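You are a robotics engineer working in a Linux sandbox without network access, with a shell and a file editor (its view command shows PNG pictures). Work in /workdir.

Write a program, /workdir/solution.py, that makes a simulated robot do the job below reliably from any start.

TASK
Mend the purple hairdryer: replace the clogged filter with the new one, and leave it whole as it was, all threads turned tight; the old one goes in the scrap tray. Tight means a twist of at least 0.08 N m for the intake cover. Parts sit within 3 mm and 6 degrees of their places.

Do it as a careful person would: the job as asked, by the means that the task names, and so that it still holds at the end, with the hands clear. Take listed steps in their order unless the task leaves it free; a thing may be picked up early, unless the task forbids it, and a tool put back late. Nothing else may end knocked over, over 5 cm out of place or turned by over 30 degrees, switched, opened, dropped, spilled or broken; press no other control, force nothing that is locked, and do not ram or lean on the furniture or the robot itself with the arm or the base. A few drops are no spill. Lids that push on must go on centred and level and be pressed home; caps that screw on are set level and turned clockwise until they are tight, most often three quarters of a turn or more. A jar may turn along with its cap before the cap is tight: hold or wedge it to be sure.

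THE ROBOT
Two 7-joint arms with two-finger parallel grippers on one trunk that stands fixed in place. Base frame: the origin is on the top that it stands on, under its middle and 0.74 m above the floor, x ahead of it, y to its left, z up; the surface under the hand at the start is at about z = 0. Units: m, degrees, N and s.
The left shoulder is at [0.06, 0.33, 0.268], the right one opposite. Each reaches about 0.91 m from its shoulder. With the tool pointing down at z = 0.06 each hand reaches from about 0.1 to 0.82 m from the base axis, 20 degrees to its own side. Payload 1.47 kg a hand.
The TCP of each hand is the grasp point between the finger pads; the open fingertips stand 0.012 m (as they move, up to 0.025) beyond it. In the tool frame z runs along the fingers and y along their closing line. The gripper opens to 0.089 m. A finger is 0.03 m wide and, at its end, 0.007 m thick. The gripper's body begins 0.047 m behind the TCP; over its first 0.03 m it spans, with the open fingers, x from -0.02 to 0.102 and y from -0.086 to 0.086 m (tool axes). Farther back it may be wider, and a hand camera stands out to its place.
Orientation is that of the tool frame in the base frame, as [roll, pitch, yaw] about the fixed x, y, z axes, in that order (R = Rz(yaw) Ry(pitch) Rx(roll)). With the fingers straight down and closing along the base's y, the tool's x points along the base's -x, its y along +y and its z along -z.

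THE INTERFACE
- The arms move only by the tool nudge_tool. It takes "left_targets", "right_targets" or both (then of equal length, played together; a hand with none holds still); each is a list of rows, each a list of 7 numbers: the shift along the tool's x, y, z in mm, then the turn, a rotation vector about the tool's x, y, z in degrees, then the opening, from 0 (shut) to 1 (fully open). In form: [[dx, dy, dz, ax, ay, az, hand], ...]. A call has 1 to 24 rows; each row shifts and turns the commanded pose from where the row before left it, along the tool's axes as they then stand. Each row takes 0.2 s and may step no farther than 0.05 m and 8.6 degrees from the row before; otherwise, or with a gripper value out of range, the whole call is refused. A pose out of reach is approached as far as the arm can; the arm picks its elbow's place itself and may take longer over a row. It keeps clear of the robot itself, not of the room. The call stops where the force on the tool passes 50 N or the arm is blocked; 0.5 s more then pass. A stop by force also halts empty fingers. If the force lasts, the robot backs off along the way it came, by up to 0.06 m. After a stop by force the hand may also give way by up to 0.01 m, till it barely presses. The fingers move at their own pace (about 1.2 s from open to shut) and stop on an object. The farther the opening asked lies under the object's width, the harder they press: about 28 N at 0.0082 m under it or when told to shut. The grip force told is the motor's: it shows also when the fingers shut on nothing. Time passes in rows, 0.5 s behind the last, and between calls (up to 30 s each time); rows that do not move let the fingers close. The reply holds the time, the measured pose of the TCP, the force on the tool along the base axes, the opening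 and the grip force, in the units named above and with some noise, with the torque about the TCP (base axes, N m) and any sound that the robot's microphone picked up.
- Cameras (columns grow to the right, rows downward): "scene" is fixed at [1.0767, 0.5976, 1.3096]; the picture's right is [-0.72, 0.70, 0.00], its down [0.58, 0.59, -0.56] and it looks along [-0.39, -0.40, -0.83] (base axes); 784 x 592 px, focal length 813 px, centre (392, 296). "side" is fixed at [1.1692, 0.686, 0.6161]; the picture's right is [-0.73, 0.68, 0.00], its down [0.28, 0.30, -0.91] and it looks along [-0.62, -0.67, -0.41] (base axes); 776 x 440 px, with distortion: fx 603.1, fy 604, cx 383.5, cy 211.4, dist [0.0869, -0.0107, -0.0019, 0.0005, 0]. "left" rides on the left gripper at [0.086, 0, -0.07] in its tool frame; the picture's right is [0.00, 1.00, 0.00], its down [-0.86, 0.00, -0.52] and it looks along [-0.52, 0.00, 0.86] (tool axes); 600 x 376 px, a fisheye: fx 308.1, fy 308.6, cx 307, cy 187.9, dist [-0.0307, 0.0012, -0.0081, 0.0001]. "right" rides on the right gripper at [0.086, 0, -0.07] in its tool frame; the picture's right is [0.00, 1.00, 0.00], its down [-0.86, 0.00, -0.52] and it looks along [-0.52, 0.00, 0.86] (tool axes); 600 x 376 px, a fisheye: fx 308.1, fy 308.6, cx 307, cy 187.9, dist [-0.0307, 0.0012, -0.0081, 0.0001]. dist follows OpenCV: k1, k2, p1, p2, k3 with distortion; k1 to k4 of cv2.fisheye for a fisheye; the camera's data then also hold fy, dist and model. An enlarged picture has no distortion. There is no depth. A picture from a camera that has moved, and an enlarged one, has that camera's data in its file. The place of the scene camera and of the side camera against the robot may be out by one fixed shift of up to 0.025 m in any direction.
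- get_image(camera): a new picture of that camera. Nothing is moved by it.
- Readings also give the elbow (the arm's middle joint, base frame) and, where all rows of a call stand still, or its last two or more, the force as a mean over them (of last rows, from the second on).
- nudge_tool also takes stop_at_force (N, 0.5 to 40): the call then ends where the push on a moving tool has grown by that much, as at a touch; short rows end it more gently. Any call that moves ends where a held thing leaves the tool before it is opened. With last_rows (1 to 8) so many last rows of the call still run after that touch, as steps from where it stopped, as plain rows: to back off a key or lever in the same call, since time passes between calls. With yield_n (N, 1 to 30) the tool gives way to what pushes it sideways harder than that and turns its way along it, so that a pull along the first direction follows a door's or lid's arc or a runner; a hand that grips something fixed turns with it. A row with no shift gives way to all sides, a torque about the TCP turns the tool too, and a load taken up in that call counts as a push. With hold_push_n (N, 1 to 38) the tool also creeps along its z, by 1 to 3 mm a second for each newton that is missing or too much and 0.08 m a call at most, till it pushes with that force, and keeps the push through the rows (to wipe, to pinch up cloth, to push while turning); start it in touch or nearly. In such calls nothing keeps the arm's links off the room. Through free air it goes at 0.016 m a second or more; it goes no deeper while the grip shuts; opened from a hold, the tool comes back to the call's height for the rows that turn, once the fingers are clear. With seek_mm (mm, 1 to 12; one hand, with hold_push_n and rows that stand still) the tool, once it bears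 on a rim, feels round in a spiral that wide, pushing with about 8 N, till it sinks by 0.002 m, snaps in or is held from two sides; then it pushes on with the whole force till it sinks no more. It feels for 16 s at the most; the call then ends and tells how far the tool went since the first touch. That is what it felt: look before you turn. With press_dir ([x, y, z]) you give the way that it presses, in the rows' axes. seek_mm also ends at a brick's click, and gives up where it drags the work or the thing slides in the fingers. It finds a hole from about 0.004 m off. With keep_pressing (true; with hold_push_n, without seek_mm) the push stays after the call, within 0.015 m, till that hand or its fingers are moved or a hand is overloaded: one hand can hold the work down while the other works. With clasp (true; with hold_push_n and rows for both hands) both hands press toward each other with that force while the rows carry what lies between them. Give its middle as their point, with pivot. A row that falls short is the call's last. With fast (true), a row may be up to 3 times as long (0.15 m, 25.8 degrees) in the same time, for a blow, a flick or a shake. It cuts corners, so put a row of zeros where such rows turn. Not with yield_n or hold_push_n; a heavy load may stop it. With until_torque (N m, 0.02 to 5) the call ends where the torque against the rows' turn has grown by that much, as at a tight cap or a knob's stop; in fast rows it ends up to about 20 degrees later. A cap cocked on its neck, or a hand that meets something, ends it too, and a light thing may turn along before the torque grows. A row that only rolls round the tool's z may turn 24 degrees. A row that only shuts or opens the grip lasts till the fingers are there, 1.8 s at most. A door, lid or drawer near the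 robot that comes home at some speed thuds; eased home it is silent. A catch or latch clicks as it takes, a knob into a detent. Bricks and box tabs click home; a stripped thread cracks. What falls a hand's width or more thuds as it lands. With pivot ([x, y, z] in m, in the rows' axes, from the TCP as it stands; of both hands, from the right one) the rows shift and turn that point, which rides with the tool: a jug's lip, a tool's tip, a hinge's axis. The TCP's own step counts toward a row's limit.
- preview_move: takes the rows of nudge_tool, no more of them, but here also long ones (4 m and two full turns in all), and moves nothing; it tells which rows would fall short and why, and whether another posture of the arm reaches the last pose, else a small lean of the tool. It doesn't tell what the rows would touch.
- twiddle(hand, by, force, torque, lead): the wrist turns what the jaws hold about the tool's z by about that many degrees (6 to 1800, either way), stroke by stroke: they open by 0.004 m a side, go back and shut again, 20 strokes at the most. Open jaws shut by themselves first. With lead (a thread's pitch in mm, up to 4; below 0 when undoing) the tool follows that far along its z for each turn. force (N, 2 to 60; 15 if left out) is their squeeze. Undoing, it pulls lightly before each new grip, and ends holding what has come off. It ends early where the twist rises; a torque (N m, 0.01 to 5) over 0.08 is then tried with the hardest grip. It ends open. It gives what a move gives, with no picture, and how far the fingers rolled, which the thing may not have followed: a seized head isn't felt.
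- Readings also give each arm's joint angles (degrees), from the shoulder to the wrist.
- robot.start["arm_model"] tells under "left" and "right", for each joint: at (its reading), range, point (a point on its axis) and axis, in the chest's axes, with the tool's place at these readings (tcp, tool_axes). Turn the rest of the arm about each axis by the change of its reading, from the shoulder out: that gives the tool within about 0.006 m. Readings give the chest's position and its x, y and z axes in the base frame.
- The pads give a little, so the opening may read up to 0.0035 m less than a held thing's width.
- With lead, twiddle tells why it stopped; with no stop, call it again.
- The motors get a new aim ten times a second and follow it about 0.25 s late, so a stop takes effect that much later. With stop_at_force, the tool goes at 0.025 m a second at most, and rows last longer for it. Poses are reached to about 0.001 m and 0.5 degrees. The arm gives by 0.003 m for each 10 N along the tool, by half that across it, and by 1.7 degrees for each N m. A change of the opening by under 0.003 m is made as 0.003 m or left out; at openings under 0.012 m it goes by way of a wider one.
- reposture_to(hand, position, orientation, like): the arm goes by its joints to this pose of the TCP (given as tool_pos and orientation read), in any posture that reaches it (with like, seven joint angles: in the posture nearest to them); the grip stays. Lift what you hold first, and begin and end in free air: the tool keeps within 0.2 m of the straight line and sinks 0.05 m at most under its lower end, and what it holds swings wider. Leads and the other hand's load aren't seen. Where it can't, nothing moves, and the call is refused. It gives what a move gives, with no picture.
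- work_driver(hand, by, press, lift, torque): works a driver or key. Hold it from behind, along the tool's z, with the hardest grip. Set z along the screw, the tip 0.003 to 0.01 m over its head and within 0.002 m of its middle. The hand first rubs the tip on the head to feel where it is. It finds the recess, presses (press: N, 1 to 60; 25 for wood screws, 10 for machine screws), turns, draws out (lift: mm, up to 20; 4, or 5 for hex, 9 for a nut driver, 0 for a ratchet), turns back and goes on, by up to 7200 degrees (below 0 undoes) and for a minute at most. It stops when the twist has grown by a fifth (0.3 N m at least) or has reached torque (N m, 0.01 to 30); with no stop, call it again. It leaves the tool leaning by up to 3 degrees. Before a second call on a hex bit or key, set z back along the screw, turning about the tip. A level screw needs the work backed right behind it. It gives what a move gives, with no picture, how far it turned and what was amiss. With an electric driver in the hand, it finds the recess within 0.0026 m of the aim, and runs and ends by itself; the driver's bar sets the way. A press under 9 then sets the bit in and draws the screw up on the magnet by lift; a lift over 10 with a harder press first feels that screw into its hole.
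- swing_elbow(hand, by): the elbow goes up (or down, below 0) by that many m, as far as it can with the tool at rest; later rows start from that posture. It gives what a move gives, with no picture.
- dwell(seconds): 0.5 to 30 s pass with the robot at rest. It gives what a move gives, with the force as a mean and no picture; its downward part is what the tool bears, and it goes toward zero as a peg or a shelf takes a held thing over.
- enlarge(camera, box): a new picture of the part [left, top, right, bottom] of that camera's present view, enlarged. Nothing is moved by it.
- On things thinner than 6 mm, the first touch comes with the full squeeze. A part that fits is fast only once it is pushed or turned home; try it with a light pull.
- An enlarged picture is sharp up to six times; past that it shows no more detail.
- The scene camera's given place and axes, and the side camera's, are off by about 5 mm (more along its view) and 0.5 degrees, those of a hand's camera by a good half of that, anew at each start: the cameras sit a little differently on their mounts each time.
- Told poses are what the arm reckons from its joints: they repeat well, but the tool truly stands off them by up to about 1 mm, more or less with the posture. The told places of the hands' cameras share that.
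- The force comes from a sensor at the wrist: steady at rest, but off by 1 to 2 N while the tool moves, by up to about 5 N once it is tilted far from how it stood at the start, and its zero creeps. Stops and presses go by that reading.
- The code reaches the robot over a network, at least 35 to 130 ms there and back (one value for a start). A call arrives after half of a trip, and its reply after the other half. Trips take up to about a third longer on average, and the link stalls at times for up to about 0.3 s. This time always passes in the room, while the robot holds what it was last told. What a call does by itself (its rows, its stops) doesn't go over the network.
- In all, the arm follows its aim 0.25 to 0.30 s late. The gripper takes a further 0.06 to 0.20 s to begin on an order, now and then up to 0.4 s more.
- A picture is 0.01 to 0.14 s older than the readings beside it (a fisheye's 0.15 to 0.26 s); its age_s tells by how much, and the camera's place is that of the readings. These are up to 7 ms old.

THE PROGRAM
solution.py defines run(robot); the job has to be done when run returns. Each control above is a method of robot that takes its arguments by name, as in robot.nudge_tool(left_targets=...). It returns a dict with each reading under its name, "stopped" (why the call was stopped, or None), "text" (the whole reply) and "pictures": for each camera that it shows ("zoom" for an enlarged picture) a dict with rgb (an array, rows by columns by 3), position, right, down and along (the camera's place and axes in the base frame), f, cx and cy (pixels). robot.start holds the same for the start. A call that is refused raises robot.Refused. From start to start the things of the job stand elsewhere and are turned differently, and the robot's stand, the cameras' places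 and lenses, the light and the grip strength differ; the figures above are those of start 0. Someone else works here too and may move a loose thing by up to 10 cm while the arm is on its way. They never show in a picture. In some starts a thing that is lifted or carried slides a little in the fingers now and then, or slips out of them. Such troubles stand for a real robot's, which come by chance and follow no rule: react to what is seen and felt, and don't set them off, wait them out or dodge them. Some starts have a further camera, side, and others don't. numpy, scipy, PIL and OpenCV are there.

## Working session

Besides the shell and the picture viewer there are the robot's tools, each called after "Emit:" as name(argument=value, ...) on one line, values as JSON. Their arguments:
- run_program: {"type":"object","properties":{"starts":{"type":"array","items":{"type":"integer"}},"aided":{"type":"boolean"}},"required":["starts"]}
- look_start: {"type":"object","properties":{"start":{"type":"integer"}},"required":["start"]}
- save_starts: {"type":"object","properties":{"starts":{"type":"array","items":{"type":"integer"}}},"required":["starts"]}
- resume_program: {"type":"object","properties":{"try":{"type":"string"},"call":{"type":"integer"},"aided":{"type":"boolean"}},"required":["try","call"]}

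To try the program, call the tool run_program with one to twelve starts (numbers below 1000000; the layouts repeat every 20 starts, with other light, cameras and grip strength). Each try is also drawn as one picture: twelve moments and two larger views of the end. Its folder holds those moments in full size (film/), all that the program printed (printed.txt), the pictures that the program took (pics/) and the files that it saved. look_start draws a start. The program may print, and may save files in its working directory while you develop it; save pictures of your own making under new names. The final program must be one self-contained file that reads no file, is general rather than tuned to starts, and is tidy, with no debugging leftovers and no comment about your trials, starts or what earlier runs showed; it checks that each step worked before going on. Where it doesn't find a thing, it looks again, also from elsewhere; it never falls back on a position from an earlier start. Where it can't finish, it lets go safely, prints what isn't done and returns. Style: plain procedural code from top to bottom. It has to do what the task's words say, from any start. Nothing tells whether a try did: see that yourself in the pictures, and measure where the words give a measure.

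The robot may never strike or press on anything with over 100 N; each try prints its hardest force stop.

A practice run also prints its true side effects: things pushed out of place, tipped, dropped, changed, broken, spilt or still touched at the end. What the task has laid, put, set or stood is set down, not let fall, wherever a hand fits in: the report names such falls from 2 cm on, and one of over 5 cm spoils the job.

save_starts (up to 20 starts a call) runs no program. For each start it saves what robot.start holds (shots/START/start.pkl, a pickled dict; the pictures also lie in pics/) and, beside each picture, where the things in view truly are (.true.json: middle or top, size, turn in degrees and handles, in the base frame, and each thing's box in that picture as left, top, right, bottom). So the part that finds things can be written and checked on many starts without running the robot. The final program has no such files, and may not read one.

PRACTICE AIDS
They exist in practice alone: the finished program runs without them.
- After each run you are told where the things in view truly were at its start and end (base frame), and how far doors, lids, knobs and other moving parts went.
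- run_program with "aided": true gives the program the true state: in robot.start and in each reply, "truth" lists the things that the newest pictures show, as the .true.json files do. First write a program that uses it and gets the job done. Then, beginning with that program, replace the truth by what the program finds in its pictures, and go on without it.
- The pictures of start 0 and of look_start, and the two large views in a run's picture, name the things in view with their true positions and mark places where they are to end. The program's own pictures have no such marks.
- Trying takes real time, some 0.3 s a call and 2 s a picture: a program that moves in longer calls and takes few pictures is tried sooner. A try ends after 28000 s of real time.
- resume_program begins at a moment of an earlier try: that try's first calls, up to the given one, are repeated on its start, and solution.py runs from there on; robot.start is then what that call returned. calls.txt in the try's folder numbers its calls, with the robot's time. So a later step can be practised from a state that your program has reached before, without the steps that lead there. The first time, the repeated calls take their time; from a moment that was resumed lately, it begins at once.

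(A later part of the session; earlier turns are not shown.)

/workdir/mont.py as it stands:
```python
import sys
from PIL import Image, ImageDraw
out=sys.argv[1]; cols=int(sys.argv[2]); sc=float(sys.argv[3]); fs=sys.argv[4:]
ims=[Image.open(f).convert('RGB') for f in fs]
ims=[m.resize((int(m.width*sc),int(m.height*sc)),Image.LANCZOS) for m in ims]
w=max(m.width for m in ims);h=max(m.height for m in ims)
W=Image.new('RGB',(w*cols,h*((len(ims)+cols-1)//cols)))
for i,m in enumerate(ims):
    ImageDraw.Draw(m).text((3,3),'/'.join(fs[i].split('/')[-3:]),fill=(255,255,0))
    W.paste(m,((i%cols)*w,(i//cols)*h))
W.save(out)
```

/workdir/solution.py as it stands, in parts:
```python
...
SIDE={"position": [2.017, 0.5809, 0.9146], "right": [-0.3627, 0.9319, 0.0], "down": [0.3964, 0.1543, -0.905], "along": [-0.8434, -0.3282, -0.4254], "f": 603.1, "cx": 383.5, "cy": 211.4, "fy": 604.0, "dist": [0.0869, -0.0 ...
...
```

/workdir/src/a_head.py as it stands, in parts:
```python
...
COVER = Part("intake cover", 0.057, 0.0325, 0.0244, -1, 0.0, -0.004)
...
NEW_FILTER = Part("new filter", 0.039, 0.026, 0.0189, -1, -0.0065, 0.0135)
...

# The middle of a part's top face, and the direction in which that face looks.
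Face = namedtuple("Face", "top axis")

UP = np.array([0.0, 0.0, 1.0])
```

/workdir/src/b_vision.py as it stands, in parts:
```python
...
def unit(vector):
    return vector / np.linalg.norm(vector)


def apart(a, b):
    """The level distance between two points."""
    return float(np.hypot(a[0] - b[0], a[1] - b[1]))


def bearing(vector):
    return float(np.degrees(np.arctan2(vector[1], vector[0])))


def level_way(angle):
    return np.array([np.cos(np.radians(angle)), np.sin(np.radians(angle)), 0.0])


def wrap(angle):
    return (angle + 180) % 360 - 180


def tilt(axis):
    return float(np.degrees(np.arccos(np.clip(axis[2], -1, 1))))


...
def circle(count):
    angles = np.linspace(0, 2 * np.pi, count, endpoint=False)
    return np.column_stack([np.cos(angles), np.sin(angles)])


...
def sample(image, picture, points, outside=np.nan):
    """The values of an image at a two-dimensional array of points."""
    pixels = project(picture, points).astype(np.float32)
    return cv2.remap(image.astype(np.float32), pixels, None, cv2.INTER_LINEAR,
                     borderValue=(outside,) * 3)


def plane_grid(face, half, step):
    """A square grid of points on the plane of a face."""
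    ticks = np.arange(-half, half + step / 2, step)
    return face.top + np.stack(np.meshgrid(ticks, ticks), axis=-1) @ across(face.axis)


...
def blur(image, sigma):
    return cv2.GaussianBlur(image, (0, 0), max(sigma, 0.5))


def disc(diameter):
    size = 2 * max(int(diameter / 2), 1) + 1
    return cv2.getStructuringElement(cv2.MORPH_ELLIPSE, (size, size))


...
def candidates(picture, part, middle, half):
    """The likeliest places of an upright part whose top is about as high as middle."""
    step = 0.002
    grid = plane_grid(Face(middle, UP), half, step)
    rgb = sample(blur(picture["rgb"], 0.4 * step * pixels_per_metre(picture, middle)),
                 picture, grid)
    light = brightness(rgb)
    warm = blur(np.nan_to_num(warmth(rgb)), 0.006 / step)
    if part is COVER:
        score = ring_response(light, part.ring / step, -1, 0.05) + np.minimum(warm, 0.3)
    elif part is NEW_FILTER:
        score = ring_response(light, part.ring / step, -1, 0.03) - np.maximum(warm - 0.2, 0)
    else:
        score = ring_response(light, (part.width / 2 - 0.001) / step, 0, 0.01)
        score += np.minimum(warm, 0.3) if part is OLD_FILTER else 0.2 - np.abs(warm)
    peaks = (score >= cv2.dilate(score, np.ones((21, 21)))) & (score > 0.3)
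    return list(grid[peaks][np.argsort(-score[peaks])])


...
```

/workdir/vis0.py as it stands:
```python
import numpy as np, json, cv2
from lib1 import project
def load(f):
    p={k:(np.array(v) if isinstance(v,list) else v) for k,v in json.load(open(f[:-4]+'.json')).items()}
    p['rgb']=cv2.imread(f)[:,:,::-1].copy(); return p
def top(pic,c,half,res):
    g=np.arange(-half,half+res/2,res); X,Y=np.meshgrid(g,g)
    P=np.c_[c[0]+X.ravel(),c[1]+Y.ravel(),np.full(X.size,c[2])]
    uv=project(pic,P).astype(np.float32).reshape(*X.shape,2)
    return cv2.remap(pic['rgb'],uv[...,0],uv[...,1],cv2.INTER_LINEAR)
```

```bash
cd /workdir && cat > t5.py <<'E'
import time,pickle,glob,json
exec(open('src/a_head.py').read()+open('src/b_vision.py').read())
np.set_printoptions(precision=3,suppress=True)
for s in range(20):
    T={}
    for f in glob.glob(f'shots/{s}/pics/*.true.json'):
        for t in json.load(open(f))['things']: T[t['name']]=t
    d=pickle.load(open(f'shots/{s}/start.pkl','rb'))
    out=[]
    for part,z in ((COVER,0.189),(NEW_FILTER,0.034)):
        c=T[part.name]['centre']
        for cam,p in d['pictures'].items():
            t=time.time()
            L=candidates(p,part,np.array([0.45,0,z]),0.45)
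            k=[i for i,q in enumerate(L) if apart(q,c)<0.04]
            out.append(f"{cam}:{k[0] if k else '-'}/{len(L)}"+(f"({apart(L[k[0]],c)*1000:.0f})" if k else ''))
        out.append('|')
    print(s,' '.join(out),round(time.time()-t,2))
E
python3 t5.py
```

```text
0 scene:0/66(17) right:-/65 left:0/23(1) side:0/59(12) | scene:0/25(18) right:0/28(7) left:0/27(5) side:0/43(11) | 0.03
1 scene:0/53(20) right:0/51(9) left:0/32(14) side:0/43(19) | scene:0/25(19) right:0/27(12) left:0/29(12) side:0/43(18) | 0.03
2 scene:0/59(16) right:0/42(3) left:0/78(5) side:0/69(18) | scene:0/26(15) right:0/23(4) left:0/11(5) side:0/32(16) | 0.03
3 scene:0/51(11) right:0/27(5) left:0/48(1) side:0/40(14) | scene:0/22(11) right:0/25(6) left:0/23(5) side:0/30(14) | 0.03
4 scene:0/33(33) right:0/49(4) left:0/75(2) side:2/54(7) | scene:0/21(31) right:0/28(3) left:-/19 side:0/26(6) | 0.03
5 scene:0/74(21) right:0/49(9) left:0/43(1) side:0/59(25) | scene:0/30(19) right:0/31(11) left:0/25(2) side:0/35(21) | 0.03
6 scene:0/51(12) right:0/39(1) left:0/62(2) side:0/40(4) | scene:0/25(11) right:0/30(1) left:-/15 side:0/26(6) | 0.03
7 scene:0/17(23) right:0/74(3) left:0/83(1) side:-/76 | scene:0/16(22) right:0/26(4) left:-/16 side:0/31(35) | 0.03
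8 scene:0/44(10) right:4/62(18) left:0/39(5) side:0/131(14) | scene:0/24(12) right:0/33(5) left:0/19(6) side:0/32(5) | 0.03
9 scene:0/37(14) right:0/69(5) left:0/86(2) side:0/61(6) | scene:0/24(17) right:0/28(5) left:0/7(2) side:0/23(5) | 0.03
10 scene:0/101(33) right:0/78(4) left:0/57(5) side:0/100(14) | scene:0/26(30) right:0/35(3) left:0/29(5) side:0/39(13) | 0.03
11 scene:0/40(9) right:2/53(5) left:0/55(1) side:0/56(25) | scene:0/25(12) right:0/31(5) left:0/24(2) side:0/42(14) | 0.03
12 scene:0/25(22) right:0/57(9) left:0/47(7) side:0/43(17) | scene:0/25(25) right:0/30(9) left:0/22(9) side:0/40(16) | 0.03
13 scene:0/39(23) right:0/60(6) left:0/86(3) side:0/63(14) | scene:0/14(24) right:0/27(9) left:-/19 side:0/25(15) | 0.03
14 scene:0/84(22) right:0/78(5) left:0/54(5) side:0/59(16) | scene:0/23(24) right:0/33(6) left:0/10(6) side:0/34(15) | 0.03
15 scene:0/18(19) right:0/62(3) left:0/62(5) side:0/59(23) | scene:0/18(19) right:0/29(1) left:0/13(3) side:0/40(17) | 0.03
16 scene:0/69(12) right:0/46(5) left:0/30(18) side:0/20(12) | scene:0/29(15) right:0/27(8) left:0/26(4) side:0/39(11) | 0.03
17 scene:0/51(5) right:0/45(1) left:0/16(3) side:0/53(16) | scene:0/28(5) right:0/32(2) left:0/21(4) side:0/38(16) | 0.03
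18 scene:0/137(8) right:15/73(18) left:0/68(8) side:0/167(22) | scene:0/29(6) right:0/28(5) left:0/22(9) side:0/41(18) | 0.03
19 scene:0/62(12) right:0/42(3) left:0/79(1) side:0/93(18) | scene:0/24(11) right:0/30(2) left:0/21(4) side:0/42(17) | 0.03
```

```bash
cd /workdir && ls runs/007_start5/pics/*left.png | head -8; python3 mont.py m.png 3 0.9 $(ls runs/007_start5/pics/*left.png | head -6) shots/2/pics/000_right.png shots/6/pics/000_right.png shots/13/pics/000_left.png
```

```text
runs/007_start5/pics/000_left.png
runs/007_start5/pics/005_left.png
runs/007_start5/pics/008_left.png
runs/007_start5/pics/012_left.png
runs/007_start5/pics/015_left.png
runs/007_start5/pics/022_left.png
runs/007_start5/pics/032_left.png
runs/007_start5/pics/037_left.png
```

View /workdir/m.png

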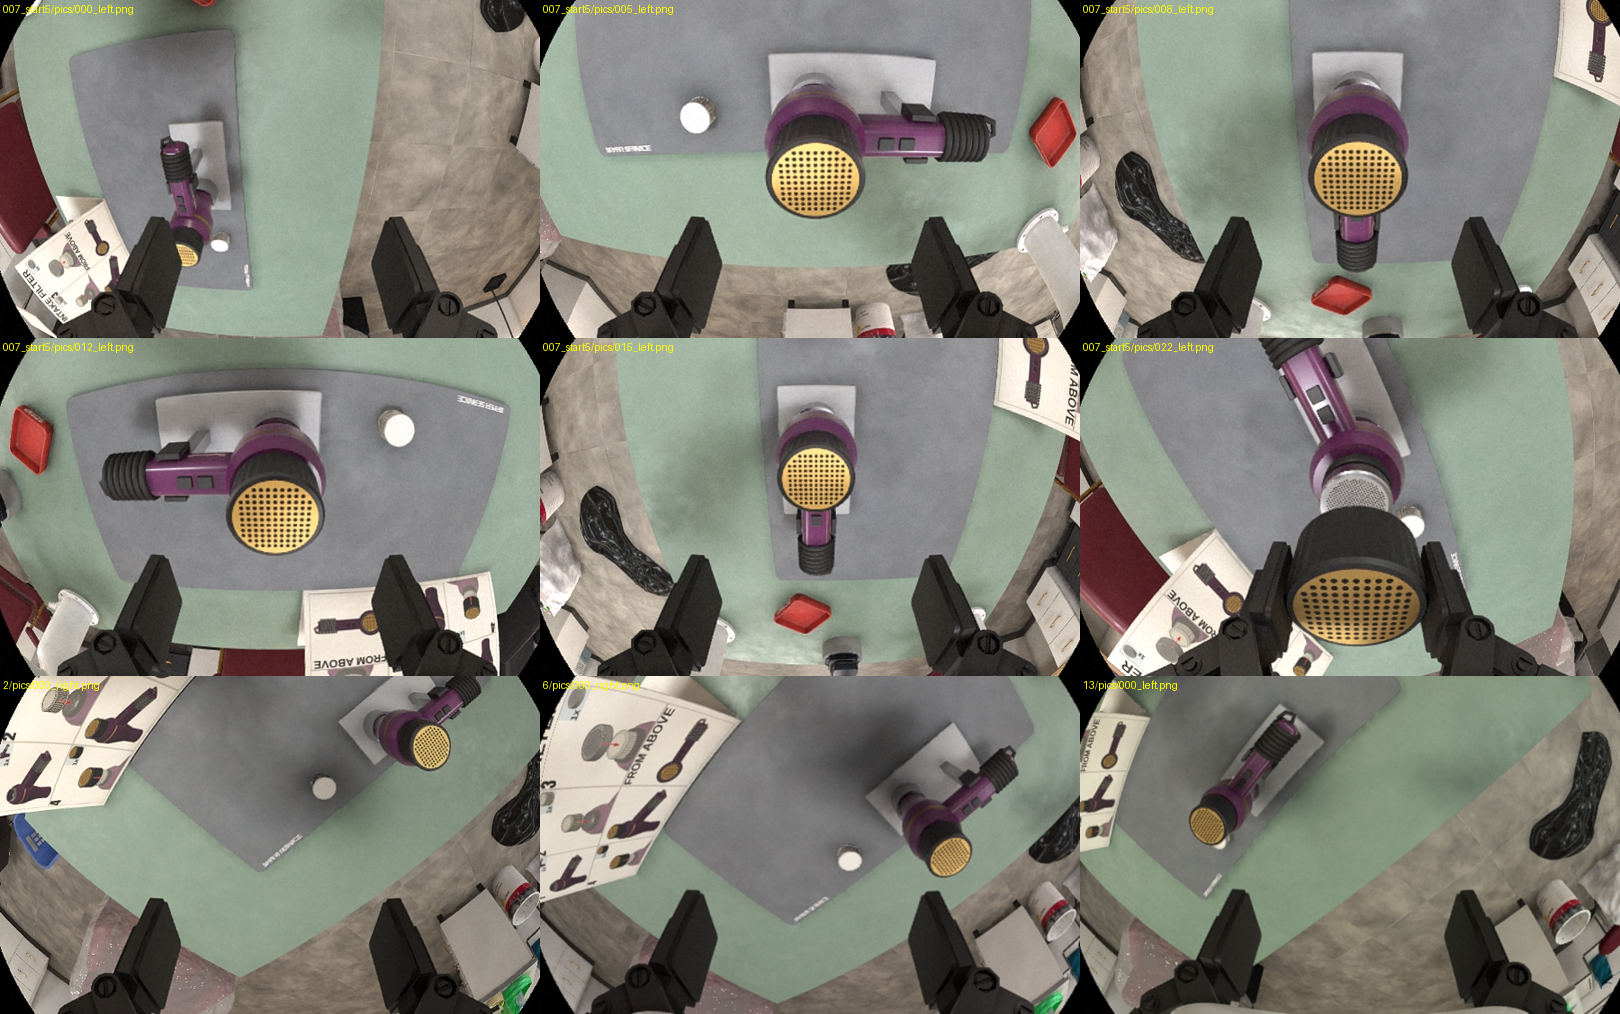

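```bash
cd /workdir && cat > src/c_motion.py <<'E'


# ---------------------------------------------------------------- moving the hands

def call(cell, control, **arguments):
    """Uses one of the robot's controls and keeps its readings."""
    reply = getattr(cell.robot, control)(**arguments)
    cell.readings.update(reply)
    return reply


def reading(cell, name):
    return cell.readings[f"{cell.hand}_{name}"]


def shoulder(hand):
    return np.array([0.06, 0.33 * SIDE[hand], 0.0])


def outward(hand, point):
    return bearing(point - shoulder(hand))


def lean_to(axis):
    """The shortest turn that takes the vertical to an axis."""
    hinge = np.cross(UP, axis)
    return Rotation.from_rotvec(hinge / max(np.linalg.norm(hinge), 1e-9) * np.radians(tilt(axis)))


def rotation(pose):
    return lean_to(pose.axis) * Rotation.from_euler("xyz", [180, 0, pose.yaw], degrees=True)


def pose_of(position, turn, rough_yaw):
    """The pose of a tool that is turned so, with its yaw counted from a rough one."""
    axis = turn.apply(-UP)
    yaw = bearing((lean_to(axis).inv() * turn).apply([1, 0, 0]))
    return Pose(position, rough_yaw + wrap(yaw - rough_yaw), axis)


def tool_pose(cell):
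    position = np.array(reading(cell, "tool_pos"))
    wrist = SIDE[cell.hand] * reading(cell, "joint angles")[6]
    return pose_of(position, Rotation.from_euler("xyz", reading(cell, "orientation"), degrees=True),
                   outward(cell.hand, position) + wrist)


def shifted(pose, shift):
    return pose._replace(position=pose.position + shift)


def raised(pose, height):
    """The pose straight above a pose, at that height or more."""
    return shifted(pose, UP * max(height - pose.position[2], 0))


def rows_through(cell, poses, stride, sweep):
    """The rows that lead through poses in steps of at most stride (m) and sweep (degrees)."""
    rows, last = [], tool_pose(cell)
    for goal in poses:
        start = last
        angle = abs(goal.yaw - start.yaw) + 60 * np.linalg.norm(goal.axis - start.axis)
        length = np.linalg.norm(goal.position - start.position)
        count = int(max(length / stride, angle / sweep)) + 1
        for share in np.arange(1, count + 1) / count:
            position, yaw, axis = (a + share * (b - a) for a, b in zip(start, goal))
            pose = Pose(position, yaw, unit(axis))
            back = rotation(last).inv()
            rows.append([*(1000 * back.apply(pose.position - last.position)).tolist(),
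                         *(back * rotation(pose)).as_rotvec(degrees=True).tolist(),
                         cell.opening / FULL_OPENING])
            last = pose
    return rows


def reachable(cell, poses):
    rows = rows_through(cell, poses, 1.0, 90)
    try:
        reply = cell.robot.preview_move(**{f"{cell.hand}_targets": rows})
    except cell.robot.Refused:
        return False
    return "every row is in reach" in reply["text"]


def move(cell, *poses, stride=0.035, touch=None):
    """Moves through poses. With touch (N) it ends on contact, and tells whether it did."""
    rows = rows_through(cell, poses, stride, 8)
    stop = {"stop_at_force": touch} if touch else {}
    for first in range(0, len(rows), 24):
        reply = call(cell, "nudge_tool", **{f"{cell.hand}_targets": rows[first:first + 24]}, **stop)
        if touch and "as much as was asked" in (reply["stopped"] or ""):
            return True
        if reply["stopped"]:
            raise Setback(f"the {cell.hand} hand was stopped: {reply['stopped']}")
    if np.linalg.norm(tool_pose(cell).position - poses[-1].position) > 0.012:
        raise Setback(f"the {cell.hand} hand fell short of its aim")
    return False


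def settle(cell, pose, touch=None):
    """Takes out what is left between the tool and a pose close by."""
    for _ in range(3):
        now = tool_pose(cell)
        if (np.linalg.norm(now.position - pose.position) < 0.0005
                and np.linalg.norm(now.axis - pose.axis) < 0.01):
            return
        if move(cell, pose, touch=touch):
            raise Setback(f"the {cell.hand} hand touched something")


def route(cell, pose):
    """The way to a pose: straight if it is close, else over everything on the table."""
    now = tool_pose(cell)
    if apart(now.position, pose.position) < 0.02 and abs(now.yaw - pose.yaw) < 10:
        return [pose]
    return [raised(now, TRAVEL_HEIGHT), raised(pose, TRAVEL_HEIGHT), pose]


def travel(cell, pose):
    move(cell, *route(cell, pose))


def set_opening(cell, opening):
    cell.opening = min(opening, FULL_OPENING)
    call(cell, "nudge_tool", **{f"{cell.hand}_targets": [[0] * 6 + [cell.opening / FULL_OPENING]]})


def gripping(cell):
    """Whether the fingers are held apart by something."""
    return reading(cell, "grasp_force") > 5 and reading(cell, "gripper_width") > 0.005


def back_out(cell):
    """Draws the hand back along its fingers, and then up to the height for travelling."""
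    now = tool_pose(cell)
    if now.position[2] < TRAVEL_HEIGHT - 0.01:
        clear = shifted(now, 0.04 * now.axis)
        move(cell, clear, raised(clear, TRAVEL_HEIGHT), stride=0.02)


def park(cell):
    """Takes the working hand out to its own side."""
    position = shoulder(cell.hand) + 0.42 * level_way(20 * SIDE[cell.hand]) + 0.4 * UP
    pose = Pose(position, outward(cell.hand, position), UP)
    now = tool_pose(cell)
    if np.linalg.norm(now.position - position) > 0.02:
        back_out(cell)
        cell.opening = FULL_OPENING
        move(cell, raised(tool_pose(cell), position[2]), pose, stride=0.045)


def use_hand(cell, hand):
    if hand != cell.hand:
        park(cell)
        cell.hand = hand


def hands_for(*points):
    """Both hands, the one that reaches all the points more easily first."""
    return sorted(SIDE, key=lambda hand: max(abs(apart(point, shoulder(hand)) - 0.42)
                                             for point in points))


def obstacles(cell, part):
    """Points on the upper sides of the dryer and of the loose parts, but for one part."""
    rim = np.column_stack([circle(16), np.zeros(16)])
    points = [cell.intake + 0.025 * rim - 0.02 * UP, cell.intake + 0.036 * rim - 0.045 * UP]
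    points += [cell.intake + along * cell.handle + 0.02 * rim - 0.04 * UP
               for along in np.arange(0.04, 0.15, 0.02)]
    points += [face.top + other.width / 2 * rim
               for other, face in cell.seen.items() if other is not part]
    return np.concatenate(points)


def clearance(points, pose, opening):
    """How far points keep from the hand on its way in to a pose, along its fingers."""
    local = rotation(pose).inv().apply(points - pose.position)
    reach = opening / 2 + 0.015
    boxes = (((-0.015, -reach, -1), (0.015, reach, 0.025)),
             ((-0.04, -0.086, -1), (0.04, 0.086, -0.035)),
             ((0, -0.035, -1), (0.125, 0.035, -0.047)))
    return min(np.linalg.norm(local - np.clip(local, low, high), axis=1).min()
               for low, high in boxes)


def yaws_at(cell, point):
    """The yaws that the wrist allows at a point, from the least turn of the wrist on."""
    now = tool_pose(cell)
    wrist = np.clip(now.yaw - outward(cell.hand, now.position), -90, 90)
    offsets = sorted(np.arange(-135, 136, 15), key=lambda offset: abs(offset - wrist))
    return [outward(cell.hand, point) + offset for offset in offsets]


def leaning_axes(cell, point, axis, angles):
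    """An axis, leant by each angle to the side that brings a point within easier reach."""
    way = level_way(outward(cell.hand, point))
    way *= 1 if apart(point, shoulder(cell.hand)) < 0.42 else -1
    return [unit(axis + np.tan(np.radians(angle)) * way) for angle in angles]


def best_pose(cell, part, poses, opening):
    """The roomiest of the poses that the hand reaches; of equal ones the first."""
    points = obstacles(cell, part)
    rooms = [min(clearance(points, pose, opening), 0.025) for pose in poses]
    for index in np.argsort(-np.round(rooms, 3), kind="stable")[:8]:
        pose = poses[index]
        if rooms[index] > 0.003 and reachable(
                cell, route(cell, shifted(pose, 0.06 * pose.axis)) + [pose]):
            return pose
    return None
E
grep -n "every row" -r runs/*/printed.txt | head -3 | cut -c1-400; grep -n "fall short" -r runs/*/printed.txt | head -3 | cut -c1-500
```

```text
runs/006_start5/printed.txt:2:left ((0.158, 0.167, 0.043), 270) {'stopped': None, 'every row is in reach': ''}
runs/006_start5/printed.txt:3:left ((0.172, 0.156, 0.043), 270) {'stopped': None, 'every row is in reach': ''}
runs/006_start5/printed.txt:4:left ((0.153, 0.134, 0.043), 270) {'stopped': None, 'every row is in reach': ''}
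runs/006_start5/printed.txt:8:left ((0.087, 0.168, 0.043), 270) {'stopped': None, 'left hand would fall short': 'row 4 (row 4: joint 2, 4 at its end (1 is at the shoulder); short by 0.017 m and 0.0 degrees; another posture of the arm reaches the last pose)'}
runs/006_start5/printed.txt:13:right ((0.087, 0.168, 0.043), 60) {'stopped': None, 'right hand would fall short': 'row 5 (row 5: the arm would meet the other arm; short by 0.198 m and 0.0 degrees; another posture of the arm reaches the last pose)'}
runs/006_start5/printed.txt:15:right ((0.076, 0.161, 0.043), 60) {'stopped': None, 'right hand would fall short': 'row 5 (row 5: the arm would meet the other arm; short by 0.183 m and 0.0 degrees; another posture of the arm reaches the last pose)'}
```

```bash
cd /workdir && python3 - <<'E'
s=open('src/a_head.py').read()
s=s[:s.index('# The middle of a part')]+'''# The middle of a part's top face, and the direction in which that face looks.
Face = namedtuple("Face", "top axis")
# A pose of a hand: axis points from the fingertips to the wrist, and yaw is not wrapped.
Pose = namedtuple("Pose", "position yaw axis")

UP = np.array([0.0, 0.0, 1.0])
SIDE = {"left": 1, "right": -1}
FULL_OPENING = 0.089
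TRAVEL_HEIGHT = 0.27
DRYER_HEIGHT = 0.19
TRAY_HEIGHT = 0.024
TIGHT_TORQUE = 0.13


class Setback(Exception):
    """Something went amiss that another attempt may put right."""


class Stuck(Exception):
    """The job cannot go on."""
'''
open('src/a_head.py','w').write(s)
s=open('src/b_vision.py').read()
s=s.replace('''    """The likeliest places of an upright part whose top is about as high as middle."""''','''    """Scores and places of what looks like an upright part with its top as high as middle."""''')
s=s.replace('''    return list(grid[peaks][np.argsort(-score[peaks])])
''','''    return list(zip(score[peaks], grid[peaks]))


def likeliest(pictures, part, middle, half):
    """The places where pictures may show a part, the most likely first."""
    found = [candidates(picture, part, middle, half) for picture in pictures]
    ranked = []
    for own in found:
        for score, place in own:
            support = sum(max([s for s, p in other if apart(p, place) < 0.035], default=0) ** 2
                          for other in found)
            ranked.append((score + support / len(found), place))
    places = []
    for _, place in sorted(ranked, key=lambda entry: -entry[0])[:30]:
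        if all(apart(place, other) > 0.04 for other in places):
            places.append(place)
    return places
''')
s+='''

def at_height(picture, face, height):
    """A face, moved along the line of sight to a height that is known."""
    sight = face.top - picture["position"]
    return Face(face.top + sight * (height - face.top[2]) / sight[2], face.axis)


def trays_in(picture, middle, half):
    """The middles of the red patches that have the size of the scrap tray."""
    step = 0.002
    grid = plane_grid(Face(np.array([*middle[:2], 0.7 * TRAY_HEIGHT]), UP), half, step)
    rgb = sample(blur(picture["rgb"], 0.7), picture, grid, outside=0)
    red = (rgb[..., 0] > 1.45 * rgb[..., 1:].max(axis=-1) + 8).astype(np.uint8)
    red = cv2.morphologyEx(red, cv2.MORPH_CLOSE, disc(5))
    trays = []
    for outline in cv2.findContours(red, cv2.RETR_EXTERNAL, cv2.CHAIN_APPROX_NONE)[0]:
        (column, row), sides, _ = cv2.minAreaRect(outline)
        filled = cv2.contourArea(cv2.convexHull(outline)) > 0.8 * sides[0] * sides[1]
        if filled and 0.075 < min(sides) * step and max(sides) * step < 0.135:
            trays.append(grid[round(row), round(column)])
    return trays


def handle_way(pictures, intake):
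    """The level direction in which the dryer's purple handle points."""
    ways = np.column_stack([circle(72), np.zeros(72)])
    points = intake - 0.045 * UP + ways[:, None] * np.linspace(0.05, 0.095, 10)[:, None]
    votes = np.zeros(72)
    for picture in pictures:
        rgb = sample(picture["rgb"], picture, points, outside=0)
        votes += (np.minimum(rgb[..., 0], rgb[..., 2]) > 1.2 * rgb[..., 1] + 5).mean(axis=1)
    return ways[np.argmax(sum(np.roll(votes, shift) for shift in range(-2, 3)))]


def free_room(picture, grid, step):
    """For each point of a grid on the table, how far a hand camera sees it bare all round."""
    rgb = blur(picture["rgb"].astype(np.float32), 1.5)
    slopes = np.gradient(np.log(rgb + 15), axis=(0, 1))
    bare = (np.hypot(*slopes).max(axis=-1) < 0.02) & (rgb.mean(axis=-1) > 30)
    bare[int(0.62 * len(bare)):] = False
    bare = sample(cv2.erode(bare.astype(np.uint8), disc(3)), picture, grid, outside=0) > 0.5
    return step * cv2.distanceTransform(np.pad(bare, 1).astype(np.uint8), cv2.DIST_L2, 5)[1:-1, 1:-1]
'''
open('src/b_vision.py','w').write(s)
s=open('src/c_motion.py').read()
s=s.replace('''    stop = {"stop_at_force": touch} if touch else {}
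''','''    stop = {"stop_at_force": touch} if touch else {}
    rows += [] if touch else [[0] * 6 + rows[-1][6:]] * 2
''')
open('src/c_motion.py','w').write(s)
E
cat > t6.py <<'E'
import time,pickle,glob,json
exec(open('src/a_head.py').read()+open('src/b_vision.py').read())
from vis0 import load
np.set_printoptions(precision=3,suppress=True)
for s in range(20):
    T={}
    for f in glob.glob(f'shots/{s}/pics/*.true.json'):
        for t in json.load(open(f))['things']: T[t['name']]=t
    d=pickle.load(open(f'shots/{s}/start.pkl','rb'))
    P=list(d['pictures'].values()); out=[]
    t=time.time()
    for part,z in ((COVER,0.189),(NEW_FILTER,0.034)):
        c=T[part.name]['centre']
        L=likeliest(P,part,np.array([0.45,0,z]),0.45)
        out.append(round(apart(L[0],c)*1000))
    t=time.time()-t
    c=T['scrap']['centre']
    for cam,p in d['pictures'].items():
        out.append((cam,[round(apart(q,c)*1000) for q in trays_in(p,np.array([0.35,0,0]),0.55)]))
    print(s,out,round(t,2),round(bearing(handle_way(P,np.array([*T[COVER.name]['centre'][:2],0.189])))))
P=[load(f'runs/007_start5/pics/{n}_left.png') for n in('005','008','012','015')]
g=plane_grid(Face(np.array([0.553,0.064,0.004]),UP),0.4,0.004)
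R=[free_room(p,g,0.004) for p in P]; R.append(np.max(R,0))
P2=[load(f'shots/{n}/pics/000_right.png') for n in(2,6,13,9,15)]
g2=plane_grid(Face(np.array([0.4,-0.13,0.004]),UP),0.4,0.004)
R2=[free_room(p,g2,0.004) for p in P2]
im=np.vstack([np.hstack(R),np.hstack(R2)])
top=np.vstack([np.hstack([sample(p['rgb'],p,g,0) for p in P+P[:1]]),np.hstack([sample(p['rgb'],p,g2,0) for p in P2])])
o=np.vstack([cv2.applyColorMap((np.clip(im/0.15,0,1)*255).astype(np.uint8),cv2.COLORMAP_JET)*(im>0)[...,None].astype(np.uint8),top[...,::-1].astype(np.uint8)])
cv2.imwrite('m.png',cv2.resize(o,None,fx=1.4,fy=1.4))
E
python3 t6.py
```

```text
Traceback (most recent call last):
  File "/workdir/t6.py", line 17, in <module>
    c=T['scrap']['centre']
      ~~~~~~~~~~^^^^^^^^^^
KeyError: 'centre'
```

View /workdir/m.png

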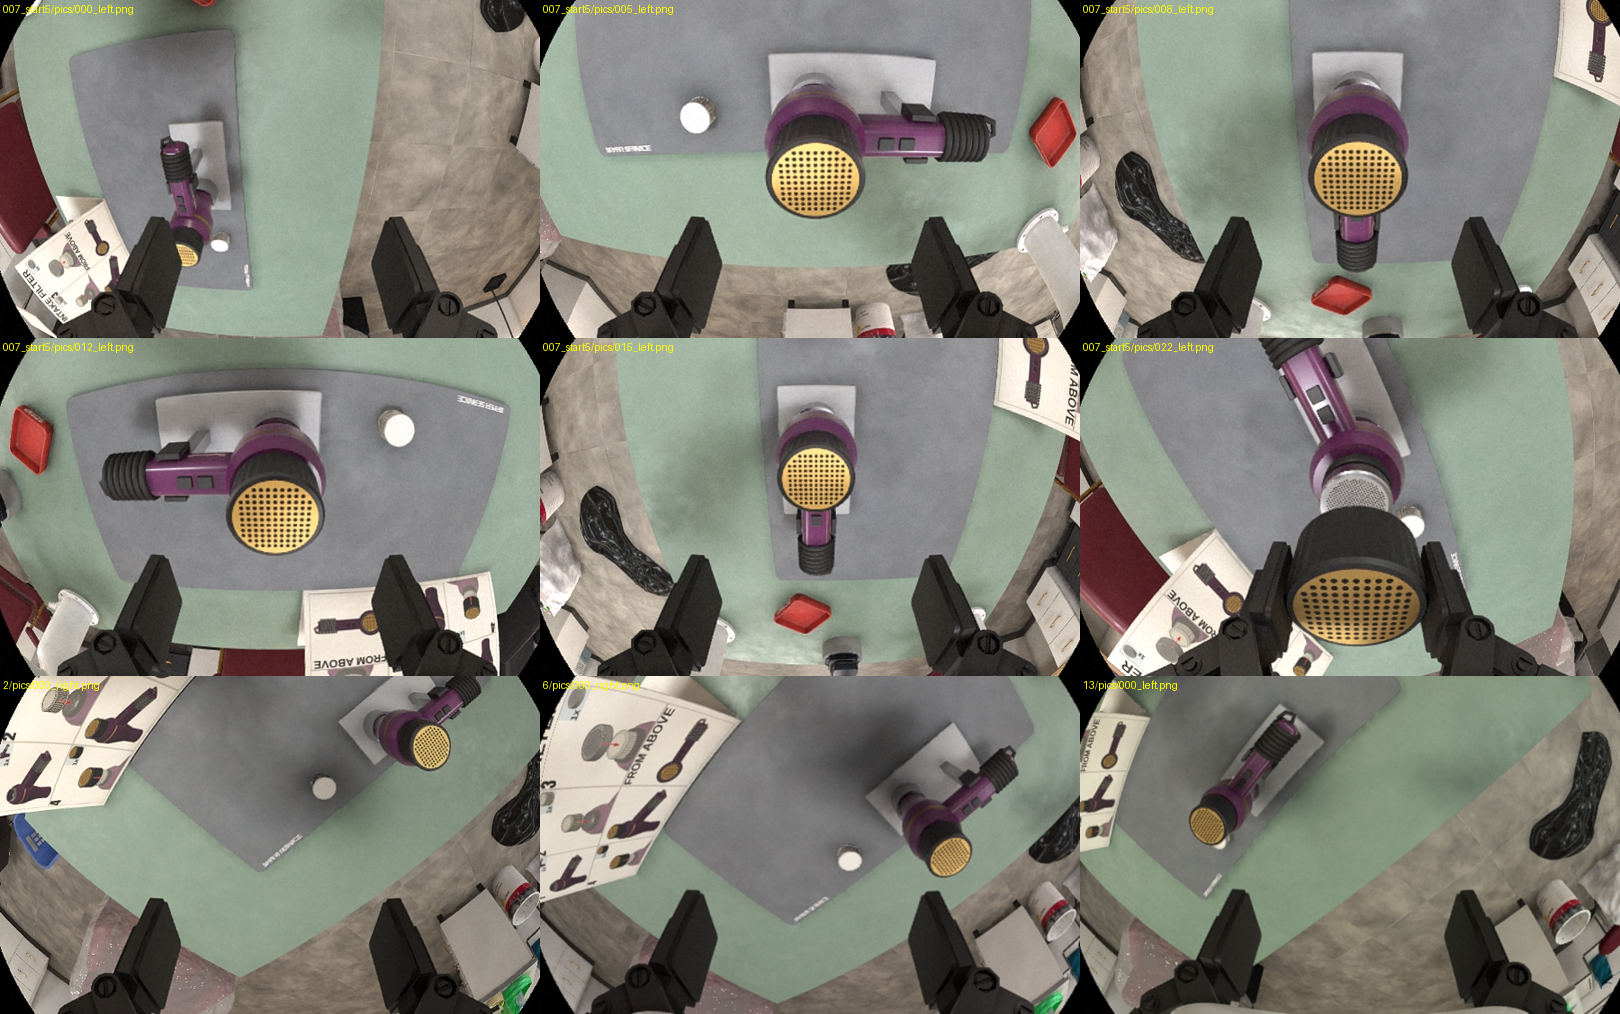

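```bash
cd /workdir && sed -i "s/c=T\['scrap'\]\['centre'\]/c=T['scrap']['top']/" t6.py && python3 t6.py
```

```text
0 [17, 18, ('scene', [18]), ('right', []), ('left', []), ('side', [16])] 0.36 180
1 [20, 19, ('scene', [19]), ('right', []), ('left', []), ('side', [])] 0.33 170
2 [16, 4, ('scene', [17]), ('right', [776]), ('left', []), ('side', [22])] 0.32 110
3 [11, 11, ('scene', [11]), ('right', []), ('left', []), ('side', [12])] 0.3 165
4 [33, 31, ('scene', [43]), ('right', []), ('left', []), ('side', [])] 0.32 135
5 [25, 19, ('scene', [23]), ('right', []), ('left', []), ('side', [26])] 0.34 160
6 [12, 11, ('scene', [11]), ('right', [756]), ('left', []), ('side', [])] 0.32 135
7 [23, 4, ('scene', [28]), ('right', [7]), ('left', []), ('side', [])] 0.35 -20
8 [10, 12, ('scene', [11]), ('right', []), ('left', []), ('side', [])] 0.37 180
9 [14, 5, ('scene', [8]), ('right', []), ('left', []), ('side', [])] 0.35 155
10 [4, 30, ('scene', [44]), ('right', []), ('left', []), ('side', [16])] 0.41 175
11 [9, 12, ('scene', [9]), ('right', []), ('left', []), ('side', [])] 0.33 165
12 [22, 25, ('scene', [23]), ('right', []), ('left', []), ('side', [])] 0.3 -175
13 [14, 24, ('scene', [24]), ('right', []), ('left', []), ('side', [])] 0.35 140
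14 [16, 6, ('scene', [27]), ('right', []), ('left', []), ('side', [20])] 0.39 130
15 [3, 19, ('scene', [23]), ('right', []), ('left', []), ('side', [11])] 0.32 130
16 [12, 15, ('scene', [14]), ('right', []), ('left', []), ('side', [])] 0.3 180
17 [5, 5, ('scene', [7]), ('right', []), ('left', []), ('side', [])] 0.29 180
18 [8, 6, ('scene', [9]), ('right', []), ('left', []), ('side', [])] 0.5 -175
19 [12, 11, ('scene', [13]), ('right', []), ('left', []), ('side', [])] 0.36 175
```

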